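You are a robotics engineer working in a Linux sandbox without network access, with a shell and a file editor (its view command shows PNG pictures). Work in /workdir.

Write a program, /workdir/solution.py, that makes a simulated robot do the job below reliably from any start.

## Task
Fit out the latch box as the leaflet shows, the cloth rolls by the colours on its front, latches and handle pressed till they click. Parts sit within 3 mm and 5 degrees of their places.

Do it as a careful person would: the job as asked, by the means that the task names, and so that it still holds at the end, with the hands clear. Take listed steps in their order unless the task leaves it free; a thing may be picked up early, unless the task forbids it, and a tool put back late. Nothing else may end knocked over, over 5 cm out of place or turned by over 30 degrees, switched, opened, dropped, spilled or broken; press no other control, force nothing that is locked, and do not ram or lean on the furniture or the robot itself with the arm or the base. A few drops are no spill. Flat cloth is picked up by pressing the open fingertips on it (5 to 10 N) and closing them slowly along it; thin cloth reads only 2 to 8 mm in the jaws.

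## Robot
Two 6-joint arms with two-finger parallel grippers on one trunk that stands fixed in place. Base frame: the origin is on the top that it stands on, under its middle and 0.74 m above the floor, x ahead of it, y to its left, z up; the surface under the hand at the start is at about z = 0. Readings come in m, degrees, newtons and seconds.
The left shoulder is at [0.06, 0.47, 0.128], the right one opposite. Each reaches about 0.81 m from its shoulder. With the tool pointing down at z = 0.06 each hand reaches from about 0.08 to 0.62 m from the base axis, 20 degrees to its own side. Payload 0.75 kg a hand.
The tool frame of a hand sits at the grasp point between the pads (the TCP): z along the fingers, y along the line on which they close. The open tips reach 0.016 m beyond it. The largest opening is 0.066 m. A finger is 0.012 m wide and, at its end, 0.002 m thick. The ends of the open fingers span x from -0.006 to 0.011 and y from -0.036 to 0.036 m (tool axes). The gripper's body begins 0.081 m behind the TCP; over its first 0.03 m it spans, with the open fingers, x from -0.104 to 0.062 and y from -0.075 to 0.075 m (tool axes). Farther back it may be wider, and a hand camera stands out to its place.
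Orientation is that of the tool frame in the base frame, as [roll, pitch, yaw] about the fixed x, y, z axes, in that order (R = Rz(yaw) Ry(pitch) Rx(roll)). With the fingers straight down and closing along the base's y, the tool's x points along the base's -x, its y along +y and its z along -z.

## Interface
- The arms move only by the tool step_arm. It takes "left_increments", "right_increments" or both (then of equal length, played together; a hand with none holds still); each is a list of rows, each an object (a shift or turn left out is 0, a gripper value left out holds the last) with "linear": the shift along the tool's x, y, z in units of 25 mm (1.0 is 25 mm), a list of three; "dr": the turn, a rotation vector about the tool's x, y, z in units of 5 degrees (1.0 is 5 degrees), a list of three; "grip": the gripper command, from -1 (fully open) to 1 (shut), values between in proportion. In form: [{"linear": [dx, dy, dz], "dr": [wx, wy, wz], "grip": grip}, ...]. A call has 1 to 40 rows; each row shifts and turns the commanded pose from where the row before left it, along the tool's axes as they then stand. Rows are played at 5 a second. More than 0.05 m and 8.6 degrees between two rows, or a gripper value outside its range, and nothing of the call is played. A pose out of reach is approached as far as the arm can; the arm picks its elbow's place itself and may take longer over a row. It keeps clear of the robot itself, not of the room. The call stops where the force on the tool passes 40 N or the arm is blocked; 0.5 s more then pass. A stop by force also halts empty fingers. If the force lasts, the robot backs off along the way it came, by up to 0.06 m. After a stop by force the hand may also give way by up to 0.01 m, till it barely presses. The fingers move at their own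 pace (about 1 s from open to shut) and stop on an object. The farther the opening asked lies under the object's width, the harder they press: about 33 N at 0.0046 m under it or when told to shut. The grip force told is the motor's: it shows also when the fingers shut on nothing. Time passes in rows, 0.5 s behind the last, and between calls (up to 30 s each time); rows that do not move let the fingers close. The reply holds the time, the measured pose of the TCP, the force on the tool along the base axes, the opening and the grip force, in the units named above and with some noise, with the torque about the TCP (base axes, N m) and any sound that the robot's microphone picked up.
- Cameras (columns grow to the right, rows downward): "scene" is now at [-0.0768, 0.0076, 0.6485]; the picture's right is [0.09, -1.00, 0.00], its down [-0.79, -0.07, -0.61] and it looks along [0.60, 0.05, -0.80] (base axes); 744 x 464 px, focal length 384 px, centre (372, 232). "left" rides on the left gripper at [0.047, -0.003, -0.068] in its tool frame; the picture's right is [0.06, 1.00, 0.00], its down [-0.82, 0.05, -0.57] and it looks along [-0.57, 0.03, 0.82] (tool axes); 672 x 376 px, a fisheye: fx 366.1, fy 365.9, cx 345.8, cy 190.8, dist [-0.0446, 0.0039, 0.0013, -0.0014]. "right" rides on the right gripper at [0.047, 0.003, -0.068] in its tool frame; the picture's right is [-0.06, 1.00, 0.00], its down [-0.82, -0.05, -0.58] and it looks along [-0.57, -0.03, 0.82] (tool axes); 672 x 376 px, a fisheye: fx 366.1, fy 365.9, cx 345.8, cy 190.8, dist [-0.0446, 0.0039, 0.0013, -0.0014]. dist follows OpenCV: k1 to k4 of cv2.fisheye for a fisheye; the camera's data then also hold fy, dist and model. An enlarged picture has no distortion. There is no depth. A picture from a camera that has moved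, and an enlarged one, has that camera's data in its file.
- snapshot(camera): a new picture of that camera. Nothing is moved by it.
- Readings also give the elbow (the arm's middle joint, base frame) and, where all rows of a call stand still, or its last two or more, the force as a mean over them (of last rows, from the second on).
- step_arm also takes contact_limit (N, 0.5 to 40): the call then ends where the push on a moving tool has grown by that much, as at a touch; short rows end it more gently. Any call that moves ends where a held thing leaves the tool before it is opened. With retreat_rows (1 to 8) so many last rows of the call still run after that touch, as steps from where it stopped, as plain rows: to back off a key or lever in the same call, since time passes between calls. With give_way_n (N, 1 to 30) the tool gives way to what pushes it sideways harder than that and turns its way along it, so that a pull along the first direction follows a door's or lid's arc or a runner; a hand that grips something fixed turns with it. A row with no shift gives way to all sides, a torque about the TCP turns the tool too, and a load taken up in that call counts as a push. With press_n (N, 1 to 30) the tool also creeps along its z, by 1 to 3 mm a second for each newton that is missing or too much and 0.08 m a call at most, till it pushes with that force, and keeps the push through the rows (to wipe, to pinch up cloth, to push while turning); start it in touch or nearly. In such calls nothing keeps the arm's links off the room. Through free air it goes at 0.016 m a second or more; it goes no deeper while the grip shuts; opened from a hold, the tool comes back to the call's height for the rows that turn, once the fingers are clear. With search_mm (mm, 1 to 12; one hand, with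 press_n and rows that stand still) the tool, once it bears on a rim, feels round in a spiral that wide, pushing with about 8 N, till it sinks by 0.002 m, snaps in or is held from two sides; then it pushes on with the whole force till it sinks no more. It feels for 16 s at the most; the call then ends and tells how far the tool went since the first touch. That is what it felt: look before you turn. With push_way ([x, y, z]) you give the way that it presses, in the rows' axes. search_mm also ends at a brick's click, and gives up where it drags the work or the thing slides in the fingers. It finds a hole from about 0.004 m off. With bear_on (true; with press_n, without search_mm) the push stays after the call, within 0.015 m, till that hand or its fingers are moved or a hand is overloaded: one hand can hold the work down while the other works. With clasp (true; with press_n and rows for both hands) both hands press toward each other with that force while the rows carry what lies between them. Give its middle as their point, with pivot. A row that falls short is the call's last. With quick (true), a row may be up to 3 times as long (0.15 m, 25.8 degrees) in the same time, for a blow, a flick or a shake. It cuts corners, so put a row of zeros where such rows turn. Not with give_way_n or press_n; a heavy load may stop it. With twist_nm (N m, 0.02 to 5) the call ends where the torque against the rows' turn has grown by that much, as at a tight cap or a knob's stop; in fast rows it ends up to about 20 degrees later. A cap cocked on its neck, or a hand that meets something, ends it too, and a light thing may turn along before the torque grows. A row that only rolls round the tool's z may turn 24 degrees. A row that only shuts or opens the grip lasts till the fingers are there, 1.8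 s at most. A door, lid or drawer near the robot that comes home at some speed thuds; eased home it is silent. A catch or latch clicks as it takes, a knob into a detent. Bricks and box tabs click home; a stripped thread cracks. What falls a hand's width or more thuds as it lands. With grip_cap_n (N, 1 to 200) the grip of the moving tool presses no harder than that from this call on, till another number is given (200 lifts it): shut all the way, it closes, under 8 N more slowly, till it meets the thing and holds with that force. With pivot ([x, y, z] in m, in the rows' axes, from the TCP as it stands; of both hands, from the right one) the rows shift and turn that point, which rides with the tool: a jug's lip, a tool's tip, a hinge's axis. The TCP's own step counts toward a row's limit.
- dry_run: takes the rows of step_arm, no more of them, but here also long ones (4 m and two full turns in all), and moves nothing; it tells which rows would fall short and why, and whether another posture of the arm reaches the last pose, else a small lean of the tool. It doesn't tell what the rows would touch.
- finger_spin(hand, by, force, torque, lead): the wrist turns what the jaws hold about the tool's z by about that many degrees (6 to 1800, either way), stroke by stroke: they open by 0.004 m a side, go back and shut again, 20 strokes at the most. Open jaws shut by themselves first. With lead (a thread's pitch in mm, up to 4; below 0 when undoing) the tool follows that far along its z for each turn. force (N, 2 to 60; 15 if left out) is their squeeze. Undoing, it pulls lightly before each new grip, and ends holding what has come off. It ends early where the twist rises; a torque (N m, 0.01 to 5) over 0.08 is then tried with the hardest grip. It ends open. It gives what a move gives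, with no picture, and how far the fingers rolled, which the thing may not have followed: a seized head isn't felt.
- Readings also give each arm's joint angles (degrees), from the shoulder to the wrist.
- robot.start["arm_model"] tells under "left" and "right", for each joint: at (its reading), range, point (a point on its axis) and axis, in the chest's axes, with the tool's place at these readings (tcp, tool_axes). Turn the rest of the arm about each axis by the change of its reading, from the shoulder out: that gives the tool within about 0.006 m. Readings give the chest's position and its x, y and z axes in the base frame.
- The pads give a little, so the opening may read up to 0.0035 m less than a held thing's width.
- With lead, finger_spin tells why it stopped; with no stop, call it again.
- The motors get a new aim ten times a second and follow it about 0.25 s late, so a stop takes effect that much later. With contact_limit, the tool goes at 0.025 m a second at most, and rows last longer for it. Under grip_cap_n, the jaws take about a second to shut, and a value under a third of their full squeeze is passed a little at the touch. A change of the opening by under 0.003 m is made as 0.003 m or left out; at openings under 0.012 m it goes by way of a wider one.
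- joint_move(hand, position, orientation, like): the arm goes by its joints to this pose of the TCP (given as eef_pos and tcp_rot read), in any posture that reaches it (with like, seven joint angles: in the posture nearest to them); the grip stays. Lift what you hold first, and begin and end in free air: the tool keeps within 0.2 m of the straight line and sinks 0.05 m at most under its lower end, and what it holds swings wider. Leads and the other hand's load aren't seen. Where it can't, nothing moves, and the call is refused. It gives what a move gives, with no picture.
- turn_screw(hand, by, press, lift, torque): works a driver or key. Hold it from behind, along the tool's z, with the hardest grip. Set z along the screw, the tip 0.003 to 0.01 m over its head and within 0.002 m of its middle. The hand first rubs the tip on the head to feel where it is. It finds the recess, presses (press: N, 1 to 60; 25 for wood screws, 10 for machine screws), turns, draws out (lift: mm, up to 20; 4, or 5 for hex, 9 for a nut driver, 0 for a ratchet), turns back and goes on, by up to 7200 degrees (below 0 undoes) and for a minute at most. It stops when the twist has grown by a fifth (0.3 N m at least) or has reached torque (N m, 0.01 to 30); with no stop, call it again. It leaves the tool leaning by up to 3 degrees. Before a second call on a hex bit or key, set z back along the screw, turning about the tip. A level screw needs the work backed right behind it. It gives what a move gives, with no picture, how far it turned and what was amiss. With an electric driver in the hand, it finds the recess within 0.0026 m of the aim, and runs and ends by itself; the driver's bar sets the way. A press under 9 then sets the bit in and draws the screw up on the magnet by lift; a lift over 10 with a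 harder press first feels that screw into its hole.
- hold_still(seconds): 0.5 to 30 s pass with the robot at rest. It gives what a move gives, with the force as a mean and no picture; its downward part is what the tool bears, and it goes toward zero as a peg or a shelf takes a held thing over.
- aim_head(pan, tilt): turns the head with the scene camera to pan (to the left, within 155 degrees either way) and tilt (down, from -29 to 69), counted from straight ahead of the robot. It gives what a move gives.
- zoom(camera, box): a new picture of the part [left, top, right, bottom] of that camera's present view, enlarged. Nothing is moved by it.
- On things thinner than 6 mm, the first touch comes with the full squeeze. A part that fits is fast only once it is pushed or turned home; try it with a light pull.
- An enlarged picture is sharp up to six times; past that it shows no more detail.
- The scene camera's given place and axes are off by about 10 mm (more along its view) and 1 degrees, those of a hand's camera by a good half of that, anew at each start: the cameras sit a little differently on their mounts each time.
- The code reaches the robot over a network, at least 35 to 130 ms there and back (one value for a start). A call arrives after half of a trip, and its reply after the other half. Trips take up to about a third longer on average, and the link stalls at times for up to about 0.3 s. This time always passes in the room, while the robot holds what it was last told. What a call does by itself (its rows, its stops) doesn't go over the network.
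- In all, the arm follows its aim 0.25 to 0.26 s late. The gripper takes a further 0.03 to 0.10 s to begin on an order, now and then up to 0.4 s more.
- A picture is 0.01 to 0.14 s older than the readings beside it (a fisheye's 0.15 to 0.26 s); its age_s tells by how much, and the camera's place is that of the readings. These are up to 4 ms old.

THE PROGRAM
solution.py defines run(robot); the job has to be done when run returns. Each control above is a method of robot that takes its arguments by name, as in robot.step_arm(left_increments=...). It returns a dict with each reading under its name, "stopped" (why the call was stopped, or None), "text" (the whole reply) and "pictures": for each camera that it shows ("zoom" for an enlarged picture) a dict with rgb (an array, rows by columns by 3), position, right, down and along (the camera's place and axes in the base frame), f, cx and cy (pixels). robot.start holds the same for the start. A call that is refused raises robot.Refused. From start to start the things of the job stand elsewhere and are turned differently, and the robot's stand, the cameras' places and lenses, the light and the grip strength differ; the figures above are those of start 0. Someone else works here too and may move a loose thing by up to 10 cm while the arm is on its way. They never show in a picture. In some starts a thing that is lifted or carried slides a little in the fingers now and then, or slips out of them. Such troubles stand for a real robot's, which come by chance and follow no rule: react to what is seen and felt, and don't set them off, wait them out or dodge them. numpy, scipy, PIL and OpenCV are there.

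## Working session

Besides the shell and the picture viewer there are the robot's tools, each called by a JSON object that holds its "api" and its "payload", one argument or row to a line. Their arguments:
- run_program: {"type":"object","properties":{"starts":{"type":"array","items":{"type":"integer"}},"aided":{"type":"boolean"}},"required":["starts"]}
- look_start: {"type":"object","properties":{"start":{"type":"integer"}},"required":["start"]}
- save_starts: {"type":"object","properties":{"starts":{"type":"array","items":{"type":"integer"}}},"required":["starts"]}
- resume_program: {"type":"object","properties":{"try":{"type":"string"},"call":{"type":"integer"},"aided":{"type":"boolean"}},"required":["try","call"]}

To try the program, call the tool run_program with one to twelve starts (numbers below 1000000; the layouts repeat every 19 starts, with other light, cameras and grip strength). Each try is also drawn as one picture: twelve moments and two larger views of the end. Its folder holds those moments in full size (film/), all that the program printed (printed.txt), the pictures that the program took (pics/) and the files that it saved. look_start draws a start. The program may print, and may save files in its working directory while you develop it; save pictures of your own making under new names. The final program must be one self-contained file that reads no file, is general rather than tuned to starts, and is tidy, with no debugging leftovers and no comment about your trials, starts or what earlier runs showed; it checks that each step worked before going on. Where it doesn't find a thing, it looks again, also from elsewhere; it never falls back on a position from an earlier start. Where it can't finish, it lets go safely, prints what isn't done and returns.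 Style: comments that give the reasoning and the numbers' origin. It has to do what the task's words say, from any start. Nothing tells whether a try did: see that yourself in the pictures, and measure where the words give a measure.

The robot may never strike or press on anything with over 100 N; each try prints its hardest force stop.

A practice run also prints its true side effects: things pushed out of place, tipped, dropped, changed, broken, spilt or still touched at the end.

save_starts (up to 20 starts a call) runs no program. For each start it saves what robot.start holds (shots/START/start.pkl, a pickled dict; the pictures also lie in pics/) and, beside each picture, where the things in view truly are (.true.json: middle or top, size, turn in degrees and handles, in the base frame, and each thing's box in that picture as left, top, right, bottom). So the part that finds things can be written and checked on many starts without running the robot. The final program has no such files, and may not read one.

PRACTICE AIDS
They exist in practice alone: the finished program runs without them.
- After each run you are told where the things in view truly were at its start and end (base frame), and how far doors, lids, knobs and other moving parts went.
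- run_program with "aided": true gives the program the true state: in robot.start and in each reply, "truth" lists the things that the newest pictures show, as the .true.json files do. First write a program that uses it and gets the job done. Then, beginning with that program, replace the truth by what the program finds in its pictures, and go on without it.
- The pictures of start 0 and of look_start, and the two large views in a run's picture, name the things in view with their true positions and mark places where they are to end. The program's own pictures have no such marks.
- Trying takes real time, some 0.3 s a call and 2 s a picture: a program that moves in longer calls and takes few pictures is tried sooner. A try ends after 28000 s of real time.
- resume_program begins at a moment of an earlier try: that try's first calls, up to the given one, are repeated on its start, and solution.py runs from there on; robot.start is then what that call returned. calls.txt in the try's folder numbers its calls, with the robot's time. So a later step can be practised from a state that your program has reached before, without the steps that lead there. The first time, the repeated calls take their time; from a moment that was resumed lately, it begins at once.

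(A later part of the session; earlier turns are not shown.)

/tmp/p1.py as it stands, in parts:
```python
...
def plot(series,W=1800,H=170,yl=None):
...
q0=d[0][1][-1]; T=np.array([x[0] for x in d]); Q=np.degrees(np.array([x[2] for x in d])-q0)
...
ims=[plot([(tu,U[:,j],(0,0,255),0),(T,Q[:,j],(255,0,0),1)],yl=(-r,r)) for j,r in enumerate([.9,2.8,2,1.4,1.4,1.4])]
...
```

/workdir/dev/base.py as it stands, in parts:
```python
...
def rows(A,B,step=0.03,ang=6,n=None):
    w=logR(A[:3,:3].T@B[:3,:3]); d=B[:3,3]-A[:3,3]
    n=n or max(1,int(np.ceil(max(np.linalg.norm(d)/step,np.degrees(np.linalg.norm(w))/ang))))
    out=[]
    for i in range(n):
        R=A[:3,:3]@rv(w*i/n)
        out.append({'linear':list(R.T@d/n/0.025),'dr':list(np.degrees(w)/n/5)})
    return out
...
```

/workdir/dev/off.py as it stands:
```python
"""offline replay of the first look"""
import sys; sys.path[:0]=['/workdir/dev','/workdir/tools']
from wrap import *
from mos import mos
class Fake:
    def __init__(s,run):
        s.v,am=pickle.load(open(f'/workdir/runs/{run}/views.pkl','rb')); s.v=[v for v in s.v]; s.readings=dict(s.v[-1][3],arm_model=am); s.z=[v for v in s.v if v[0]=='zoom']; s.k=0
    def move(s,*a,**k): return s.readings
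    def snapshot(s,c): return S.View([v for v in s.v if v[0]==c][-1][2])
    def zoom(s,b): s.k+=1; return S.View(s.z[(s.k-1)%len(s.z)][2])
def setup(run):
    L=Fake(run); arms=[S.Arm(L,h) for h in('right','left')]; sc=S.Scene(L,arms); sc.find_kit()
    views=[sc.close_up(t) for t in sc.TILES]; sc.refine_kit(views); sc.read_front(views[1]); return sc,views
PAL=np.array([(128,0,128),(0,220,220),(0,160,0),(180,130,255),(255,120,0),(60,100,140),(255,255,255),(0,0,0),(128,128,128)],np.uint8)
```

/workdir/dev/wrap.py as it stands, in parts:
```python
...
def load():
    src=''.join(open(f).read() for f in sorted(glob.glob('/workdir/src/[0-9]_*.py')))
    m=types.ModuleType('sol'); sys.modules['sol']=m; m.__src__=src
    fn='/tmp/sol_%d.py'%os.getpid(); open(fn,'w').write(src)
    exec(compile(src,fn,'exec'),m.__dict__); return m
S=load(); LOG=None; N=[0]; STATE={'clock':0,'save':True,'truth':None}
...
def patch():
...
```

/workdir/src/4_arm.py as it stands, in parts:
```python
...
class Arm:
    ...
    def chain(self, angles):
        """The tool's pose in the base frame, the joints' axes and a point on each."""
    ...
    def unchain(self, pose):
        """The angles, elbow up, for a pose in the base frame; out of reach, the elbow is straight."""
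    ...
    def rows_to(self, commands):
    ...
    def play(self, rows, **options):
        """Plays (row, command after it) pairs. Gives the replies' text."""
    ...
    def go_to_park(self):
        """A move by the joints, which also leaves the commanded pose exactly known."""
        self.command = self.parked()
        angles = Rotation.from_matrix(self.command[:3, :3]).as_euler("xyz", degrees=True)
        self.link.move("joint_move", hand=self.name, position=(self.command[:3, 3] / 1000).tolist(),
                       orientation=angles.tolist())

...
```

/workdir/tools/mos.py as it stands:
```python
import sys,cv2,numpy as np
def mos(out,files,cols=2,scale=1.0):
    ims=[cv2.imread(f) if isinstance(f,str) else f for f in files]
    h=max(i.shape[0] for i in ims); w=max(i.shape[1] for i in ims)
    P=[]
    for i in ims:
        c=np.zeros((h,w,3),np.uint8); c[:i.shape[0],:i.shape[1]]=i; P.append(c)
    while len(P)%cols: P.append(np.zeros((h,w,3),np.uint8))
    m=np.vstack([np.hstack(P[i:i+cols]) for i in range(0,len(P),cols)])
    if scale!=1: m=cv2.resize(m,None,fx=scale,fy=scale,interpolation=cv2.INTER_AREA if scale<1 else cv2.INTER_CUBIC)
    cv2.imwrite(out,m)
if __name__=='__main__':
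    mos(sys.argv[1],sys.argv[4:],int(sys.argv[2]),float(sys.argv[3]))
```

```bash
cd /workdir && cat > /tmp/p3.py <<'E'
import sys; sys.path.insert(0,'/workdir/dev')
from off import *
L=Fake('008_start4'); arm=S.Arm(L,'right')
for run in ('010_start0','010_start3'):
  D=pickle.load(open(f'runs/{run}/id.pkl','rb'))
  for d in (D[:171],D[171:]):
    A=[];b=[]; last=None; rows=[]
    for t,us,q,f in d:
        if len(us): last=us[-1]
        pose,axes,pts=arm.chain(q); J=np.r_[np.cross(axes,(pose[:3,3]-pts)/1000).T,axes.T]
        M=np.linalg.inv(J.T)[:3]
        A.append(np.c_[M*(q-last),np.eye(3)]); b.append(f); rows.append((t,len(us),np.degrees(q-last),f))
    A=np.concatenate(A); b=np.concatenate(b); x=np.linalg.lstsq(A,b,rcond=None)[0]
    print(run,'kp',x[:6],'bias',x[6:],'res',(A@x-b).reshape(-1,3).std(0),'raw',b.reshape(-1,3).std(0))
for r in rows[80:125]: print('%.1f'%r[0],*r[1:])
E
python /tmp/p3.py
```

```text
010_start0 kp [  74.06  111.97  179.96 -231.48  -68.31    4.63] bias [-1.09 -1.07  3.31] res [1.61 2.5  2.02] raw [2.73 4.95 3.45]
010_start0 kp [  28.4   111.91  253.44 2696.13   15.8     7.54] bias [1.49 1.19 4.11] res [1.71 1.39 1.85] raw [5.09 3.57 4.05]
010_start3 kp [  17.03  151.02  119.9  -409.35  -80.09   -5.84] bias [-1.55 -2.72  3.46] res [1.91 3.37 2.24] raw [3.17 5.51 3.33]
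010_start3 kp [  45.03  122.82  120.06 1709.79   69.95   -7.33] bias [-2.38 -0.83 -0.12] res [2.19 1.79 2.5 ] raw [5.32 3.88 3.94]
432.4 0 [-0.51  0.85 -0.07  0.15  0.25 -0.32] [3.2, 2.9, 1.0]
433.3 1 [-0.28 -0.27 -0.34  0.28  0.43 -0.6 ] [-0.4, 0.6, 8.4]
434.3 0 [-0.22 -0.19 -0.3   0.13  0.43 -0.43] [0.2, 0.0, 7.4]
435.4 0 [-0.31 -0.15 -0.27  0.19  0.45 -0.53] [-0.6, -1.0, 5.9]
436.4 0 [-0.31 -0.18 -0.22  0.19  0.41 -0.53] [0.5, -0.7, 5.7]
437.5 0 [-0.3  -0.19 -0.17  0.19  0.38 -0.52] [-1.0, -0.9, 5.3]
438.5 0 [-0.18 -0.13 -0.16  0.11  0.37 -0.39] [-1.2, -0.5, 5.0]
439.6 0 [-0.16 -0.14 -0.11  0.11  0.33 -0.37] [-0.7, -2.8, 5.3]
442.1 0 [-0.32 -0.1  -0.07  0.17  0.32 -0.54] [-2.5, -0.7, 3.3]
444.7 0 [-0.31 -0.1  -0.    0.17  0.26 -0.52] [-2.1, -1.1, 2.7]
447.2 0 [-0.24 -0.06 -0.    0.09  0.28 -0.45] [-2.3, -1.9, 1.3]
449.8 0 [-0.25  0.02 -0.04  0.15  0.32 -0.47] [-2.7, -1.0, 0.9]
452.4 0 [-0.25  0.03 -0.01  0.15  0.28 -0.47] [-1.8, -1.8, 0.5]
453.1 1 [-0.44  1.16  0.6  -0.17  0.14  0.06] [0.6, 0.0, -9.2]
454.2 0 [-0.39  1.15  0.53 -0.09  0.16  0.  ] [1.8, 0.7, -6.9]
455.2 0 [-0.33  1.11  0.48 -0.15  0.17  0.07] [2.7, 0.2, -6.3]
456.3 0 [-0.38  1.11  0.44 -0.07  0.15  0.02] [2.7, 1.0, -6.4]
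457.4 0 [-0.32  1.08  0.43 -0.13  0.12  0.08] [3.9, 1.0, -6.3]
459.9 0 [-0.34  1.03  0.31 -0.12  0.14 -0.04] [3.0, 1.0, -4.0]
462.5 0 [-0.34  1.05  0.2  -0.12  0.24 -0.03] [3.6, 2.2, -3.1]
465.0 0 [-0.3   0.96  0.26 -0.1   0.12  0.  ] [2.7, 2.4, -2.7]
467.6 0 [-0.28  0.96  0.18 -0.1   0.19  0.02] [3.1, 2.3, -2.1]
470.1 0 [-0.28  0.85  0.22 -0.08  0.14  0.02] [2.6, 3.2, -2.4]
471.0 1 [-0.6   1.55 -0.6  -0.01  0.78 -0.72] [12.0, 6.2, 6.6]
472.1 0 [-0.37  1.35 -0.3  -0.05  0.45 -0.49] [9.5, 7.2, 5.2]
473.1 0 [-0.38  1.32 -0.26 -0.05  0.44 -0.49] [10.5, 7.6, 5.1]
474.2 0 [-0.36  1.28 -0.21 -0.05  0.43 -0.48] [9.9, 6.4, 4.6]
475.2 0 [-0.37  1.26 -0.17 -0.05  0.42 -0.49] [8.5, 6.0, 4.5]
476.3 0 [-0.35  1.24 -0.16 -0.05  0.42 -0.57] [8.0, 6.4, 3.6]
477.5 0 [-0.39  1.24 -0.18 -0.05  0.44 -0.61] [7.5, 5.5, 3.6]
480.0 0 [-0.36  1.21 -0.16 -0.05  0.45 -0.57] [6.8, 4.4, 2.2]
482.6 0 [-0.36  1.18 -0.14 -0.05  0.46 -0.58] [7.1, 4.0, 1.3]
485.1 0 [-0.38  1.06 -0.04 -0.04  0.35 -0.6 ] [4.9, 3.9, 1.3]
487.7 0 [-0.37  1.04 -0.05 -0.04  0.37 -0.58] [4.9, 3.3, 0.7]
490.2 0 [-0.36  0.97  0.   -0.04  0.39 -0.58] [4.5, 3.4, 0.5]
491.0 1 [-0.14 -0.45  0.86  0.34 -0.3   0.12] [-9.9, -5.2, -9.6]
492.1 0 [-0.21 -0.39  0.76  0.34 -0.25  0.06] [-8.9, -5.2, -7.0]
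493.1 0 [-0.2  -0.35  0.63  0.34 -0.17  0.07] [-9.9, -5.4, -6.2]
494.2 0 [-0.21 -0.31  0.56  0.34 -0.14  0.06] [-7.7, -4.1, -6.3]
495.3 0 [-0.24 -0.28  0.5   0.34 -0.11  0.03] [-7.0, -3.6, -6.2]
497.8 0 [-0.16 -0.33  0.48  0.28 -0.12  0.11] [-5.2, -3.0, -1.5]
500.4 0 [-0.19 -0.3   0.46  0.28 -0.13  0.18] [-4.0, -1.9, -0.1]
502.9 0 [-0.21 -0.28  0.45  0.28 -0.13  0.17] [-3.8, -1.5, -0.5]
505.5 0 [-0.25 -0.28  0.44  0.28 -0.13  0.13] [-2.8, -2.1, -0.6]
508.0 0 [-0.26 -0.26  0.43  0.28 -0.13  0.11] [-3.1, -2.3, -0.5]
```

```bash
cd /workdir && cat > solution.py <<'E'
import sys; sys.path.insert(0,'/workdir/dev')
from wrap import *
def run(robot):
    patch(); job=S.Job(robot); at=S.at; link=job.link; data=[]
    for arm in job.arms: arm.go_to_park()
    arm=job.arms[0]; rng=np.random.default_rng(0); D=S.DEG
    band=np.array([0.2, 1.0, 0.65, 0.2, 0.35, 0.37])*D; sag=np.array([0,1,.35,0,0.1,0])*D
    def rec(us,j): r=link.readings; data.append((r['clock'],np.array(us),arm.angles,r['right_force'],r['right_moment'],r['right_joint angles'],j))
    def cmd(us,j):
        arm.play(arm.rows_to([arm.chain(u)[0] for u in us])); rec(us,j)
    P=at(241,-100,200,yaw=90)@S.DOWN@at(pitch=-15)
    q=arm.unchain(P); a=arm.angles
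    cmd([a+(q-a)*k/20 for k in range(1,21)],-1)
    for j in (0,1,2,3,4):
        q=arm.angles-sag; cmd([q],-1); e=np.eye(6)[j]; b=band[j]
        ups=np.arange(b-0.2*D,b+0.55*D,0.05*D); top=ups[-1]-b
        for u in [*ups,*(top-ups),*(ups[:10])]: cmd([q+e*u],j)
    pickle.dump(data,open('id.pkl','wb'))
E
cat > /tmp/p4.py <<'E'
import sys; sys.path.insert(0,'/workdir/dev')
from off import *
exec(open('/tmp/p1.py').read().split("d=pickle")[0])
L=Fake('008_start4'); arm=S.Arm(L,'right'); cols=[]
for run in sys.argv[1:]:
  D=pickle.load(open(f'runs/{run}/id.pkl','rb')); ims=[]
  for j in range(5):
    d=[x for x in D if x[6]==j]; q0=d[0][2]; pose,axes,pts=arm.chain(q0); v=np.cross(axes[j],pose[:3,3]-pts[j])
    P=np.array([arm.chain(x[2])[0][:3,3] for x in d])-pose[:3,3]; al=np.degrees(P@v/(v@v)); U=np.degrees([x[1][-1][j]-q0[j] for x in d]); T=np.arange(len(d))*1.0
    Q=np.degrees([x[2][j]-q0[j] for x in d]); side=np.linalg.norm(P-np.outer(P@v/(v@v),v),axis=1)
    U0=np.array([U[i]-(U[0] if (i<15 or i>=30) else U[15]-al[14]) for i in range(len(U))])
    ims.append(plot([(T,U0*2,(0,0,255),0),(T,al*2,(255,0,0),1),(T,Q*2,(0,160,0),0),(T,side,(0,0,0),0)],W=900,H=200,yl=(-.7,1.8)))
  cols.append(np.vstack(ims))
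cv2.imwrite('/tmp/a.png',np.hstack(cols))
E
```

```text
(no output)
```

{"api": "run_program", "payload": {
  "starts": [3]
}}

```text
start 3: the program ran to its end; ended at 169 s after 210 calls; force stops 0; side effects: none; picture: runs/011_start3/film.png
truly, at the start (base frame, m): long divider middle [0.456, -0.311, 0.041], turned -90.0 degrees; short divider middle [0.241, -0.211, 0.041], turned -90.0 degrees; short divider middle [0.241, -0.256, 0.041], turned -90.0 degrees; short divider middle [0.241, -0.301, 0.041], turned -90.0 degrees; short divider middle [0.241, -0.346, 0.041], turned -90.0 degrees; blue cloth roll middle [0.29, 0.219, 0.054], turned -90.0 degrees; blue cloth roll middle [0.213, 0.389, 0.054], turned -90.0 degrees; pink cloth roll middle [0.444, 0.389, 0.054], turned -90.0 degrees; pink cloth roll middle [0.367, 0.389, 0.054], turned -90.0 degrees; green cloth roll middle [0.18, 0.215, 0.054], turned -97.0 degrees; green cloth roll middle [0.444, 0.304, 0.054], turned -90.0 degrees; yellow cloth roll middle [0.367, 0.304, 0.054], turned -90.0 degrees; yellow cloth roll middle [0.29, 0.389, 0.054], turned -90.0 degrees; purple cloth roll middle [0.444, 0.219, 0.054], turned -90.0 degrees; purple cloth roll middle [0.367, 0.219, 0.054], turned -90.0 degrees; clear lid middle [0.416, -0.006, 0.035], turned -90.0 degrees
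truly, at the end (base frame, m): long divider middle [0.456, -0.311, 0.041], turned -90.0 degrees; short divider middle [0.241, -0.211, 0.041], turned -90.0 degrees; short divider middle [0.241, -0.256, 0.041], turned -90.0 degrees; short divider middle [0.241, -0.301, 0.041], turned -90.0 degrees; short divider middle [0.241, -0.346, 0.041], turned -90.0 degrees; blue cloth roll middle [0.29, 0.219, 0.054], turned -90.0 degrees; blue cloth roll middle [0.213, 0.389, 0.054], turned -90.0 degrees; pink cloth roll middle [0.444, 0.389, 0.054], turned -90.0 degrees; pink cloth roll middle [0.367, 0.389, 0.054], turned -90.0 degrees; green cloth roll middle [0.18, 0.215, 0.054], turned -97.0 degrees; green cloth roll middle [0.444, 0.304, 0.054], turned -90.0 degrees; yellow cloth roll middle [0.367, 0.304, 0.054], turned -90.0 degrees; yellow cloth roll middle [0.29, 0.389, 0.054], turned -90.0 degrees; purple cloth roll middle [0.444, 0.219, 0.054], turned -90.0 degrees; purple cloth roll middle [0.367, 0.219, 0.054], turned -90.0 degrees; clear lid middle [0.416, -0.006, 0.035], turned -90.0 degrees
```

```bash
cd /workdir && python /tmp/p4.py 011_start3
```

```text
(no output)
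```

View /tmp/a.png

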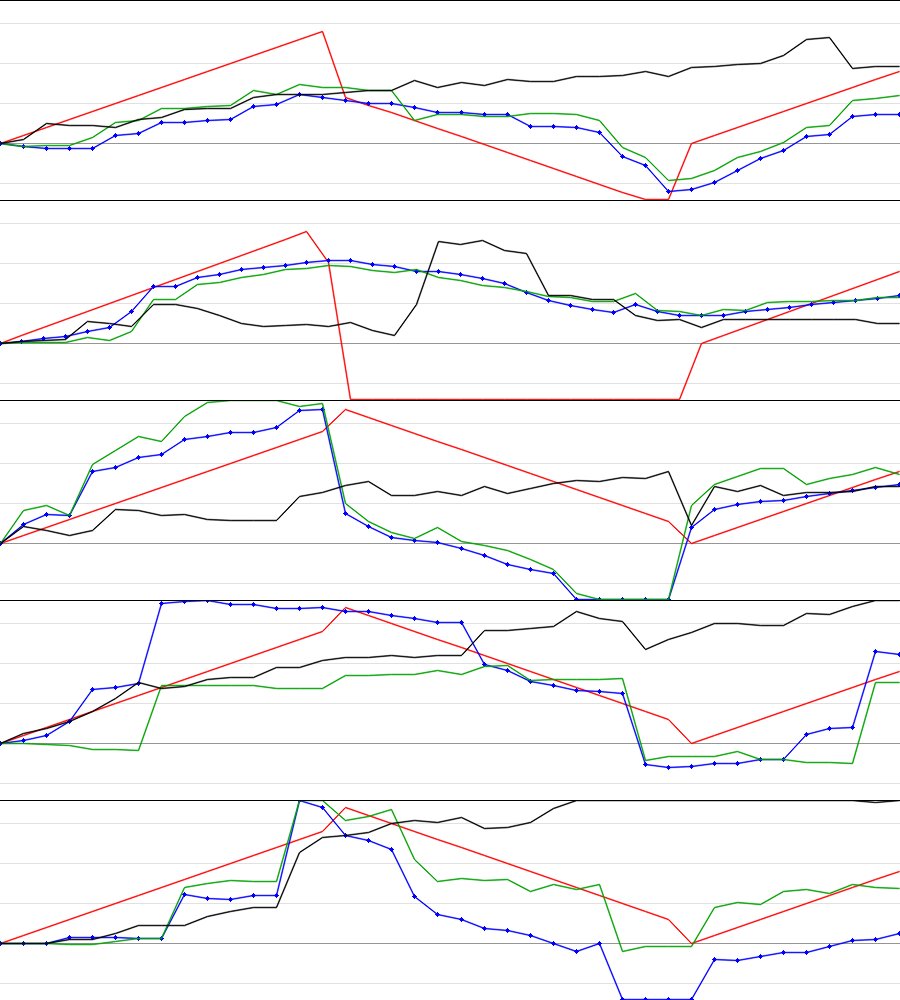

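```bash
cd /workdir && cat > /tmp/p5.py <<'E'
import sys; sys.path.insert(0,'/workdir/dev')
from off import *
L=Fake('008_start4'); arm=S.Arm(L,'right')
D=pickle.load(open(f'runs/011_start3/id.pkl','rb'))
E=[];TT=[]
for t,us,q,f,m,ja,j in D:
    pose,axes,pts=arm.chain(q); J=np.r_[np.cross(axes,(pose[:3,3]-pts)/1000).T,axes.T]
    E.append(q-us[-1]); TT.append(J.T@np.r_[f,m])
E=np.array(E);TT=np.array(TT)
for j in range(6):
    p=np.polyfit(E[:,j],TT[:,j],1); print(j,'kp %.0f'%p[0],'res %.2f'%(TT[:,j]-np.polyval(p,E[:,j])).std(),'raw %.2f'%TT[:,j].std(),'e std deg %.2f'%np.degrees(E[:,j].std()))
for i in range(160,200,2): print(np.degrees(E[i]),TT[i],D[i][3],D[i][4])
E
python /tmp/p5.py
```

```text
0 kp 43 res 0.33 raw 0.34 e std deg 0.10
1 kp 62 res 0.79 raw 0.91 e std deg 0.43
2 kp 347 res 1.84 raw 2.04 e std deg 0.15
3 kp 17 res 0.15 raw 0.16 e std deg 0.16
4 kp 175 res 1.03 raw 1.14 e std deg 0.16
5 kp -3 res 0.03 raw 0.03 e std deg 0.14
[-0.02  0.87  0.28 -0.32  0.09  0.25] [-0.76 -0.42 -0.84 -0.4  -0.49 -0.05] [2.4, 0.5, 1.0] [0.07, -0.13, 0.02]
[ 0.06  0.88  0.23 -0.44  0.12  0.34] [-0.18  0.2   0.6  -0.19  0.25 -0.07] [-0.2, -1.7, -1.0] [0.07, -0.08, 0.05]
[ 0.08  0.88  0.2  -0.54  0.14  0.36] [-0.48  0.45  0.83 -0.32  0.28 -0.05] [0.4, -2.1, -1.6] [0.07, -0.06, 0.04]
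[ 0.05  0.87  0.21 -0.14  0.09  0.27] [-0.33 -1.1  -3.41  0.03 -1.51  0.02] [4.7, 7.6, 5.3] [-0.42, 0.17, 0.02]
[ 0.01  0.97  0.38 -0.   -0.06  0.01] [-0.18  0.25 -0.93 -0.07 -0.91  0.01] [2.0, 3.3, -0.4] [0.12, -0.13, -0.04]
[ 0.01  0.97  0.38 -0.   -0.16  0.01] [-0.43 -0.47 -3.17 -0.07 -1.86 -0.02] [5.3, 8.2, 3.2] [-0.19, 0.03, 0.03]
[ 0.01  0.95  0.41 -0.   -0.26  0.01] [ 0.36  1.03  1.06  0.06  0.09 -0.04] [-1.1, -0.3, -3.2] [0.17, -0.11, 0.01]
[ 0.01  0.94  0.38 -0.   -0.33  0.02] [ 0.3   0.41 -0.69  0.11 -0.82 -0.03] [0.9, 3.5, -0.9] [0.13, -0.14, 0.0]
[-0.11  0.98  0.36  0.19 -0.11 -0.16] [ 0.06  0.86  0.36 -0.09 -0.51  0.02] [0.1, 1.1, -3.0] [0.3, -0.31, -0.1]
[-0.12  0.98  0.32  0.19 -0.16 -0.17] [-0.02  0.03 -1.08  0.04 -0.82 -0.  ] [1.7, 3.4, 0.4] [0.04, -0.05, -0.01]
[-0.13  0.97  0.34  0.19 -0.27 -0.18] [-0.11  0.46 -0.39 -0.1  -0.79  0.01] [1.2, 2.2, -1.6] [0.26, -0.25, -0.07]
[-0.12  0.88  0.31  0.    0.22 -0.09] [-0.16  0.79  1.46 -0.12  0.85 -0.  ] [-0.7, -2.6, -1.7] [-0.21, 0.2, 0.05]
[-0.09  0.86  0.3   0.01  0.59 -0.06] [-0.35  0.88  2.16 -0.41  1.36 -0.04] [-1.2, -4.8, -2.1] [-0.35, 0.1, 0.07]
[-0.12  0.87  0.25  0.09  0.42 -0.11] [ 0.21  0.2   0.63 -0.03  0.67  0.  ] [-1.0, -1.0, 0.3] [-0.41, 0.12, 0.03]
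[-0.07  0.87  0.22  0.04  0.4  -0.05] [ 0.15  0.56  0.83 -0.06  0.65 -0.  ] [-0.7, -0.8, -0.5] [-0.41, 0.14, 0.04]
[-0.08  0.92  0.18  0.04  0.49 -0.06] [ 0.14  0.53  0.77 -0.04  0.56  0.02] [-0.7, -0.7, -0.6] [-0.34, 0.11, 0.01]
[-0.12  0.91  0.15  0.12  0.57 -0.22] [ 0.05  1.06  2.44 -0.19  1.36 -0.  ] [-2.4, -4.7, -3.0] [-0.21, 0.06, 0.02]
[-0.11  0.86  0.15  0.03  0.66 -0.18] [ 0.06  0.51  2.32 -0.07  1.55  0.04] [-3.0, -5.7, -1.8] [-0.18, 0.14, -0.01]
[-0.05  0.94  0.03 -0.12  0.38  0.03] [-0.62  0.36  0.2  -0.19 -0.01  0.03] [1.5, -0.4, -0.7] [0.01, 0.12, 0.0]
[-0.04  0.93  0.04 -0.12 -0.08  0.05] [-0.29 -0.9  -3.2   0.12 -1.71 -0.01] [4.5, 7.3, 4.0] [-0.08, 0.12, 0.04]
```

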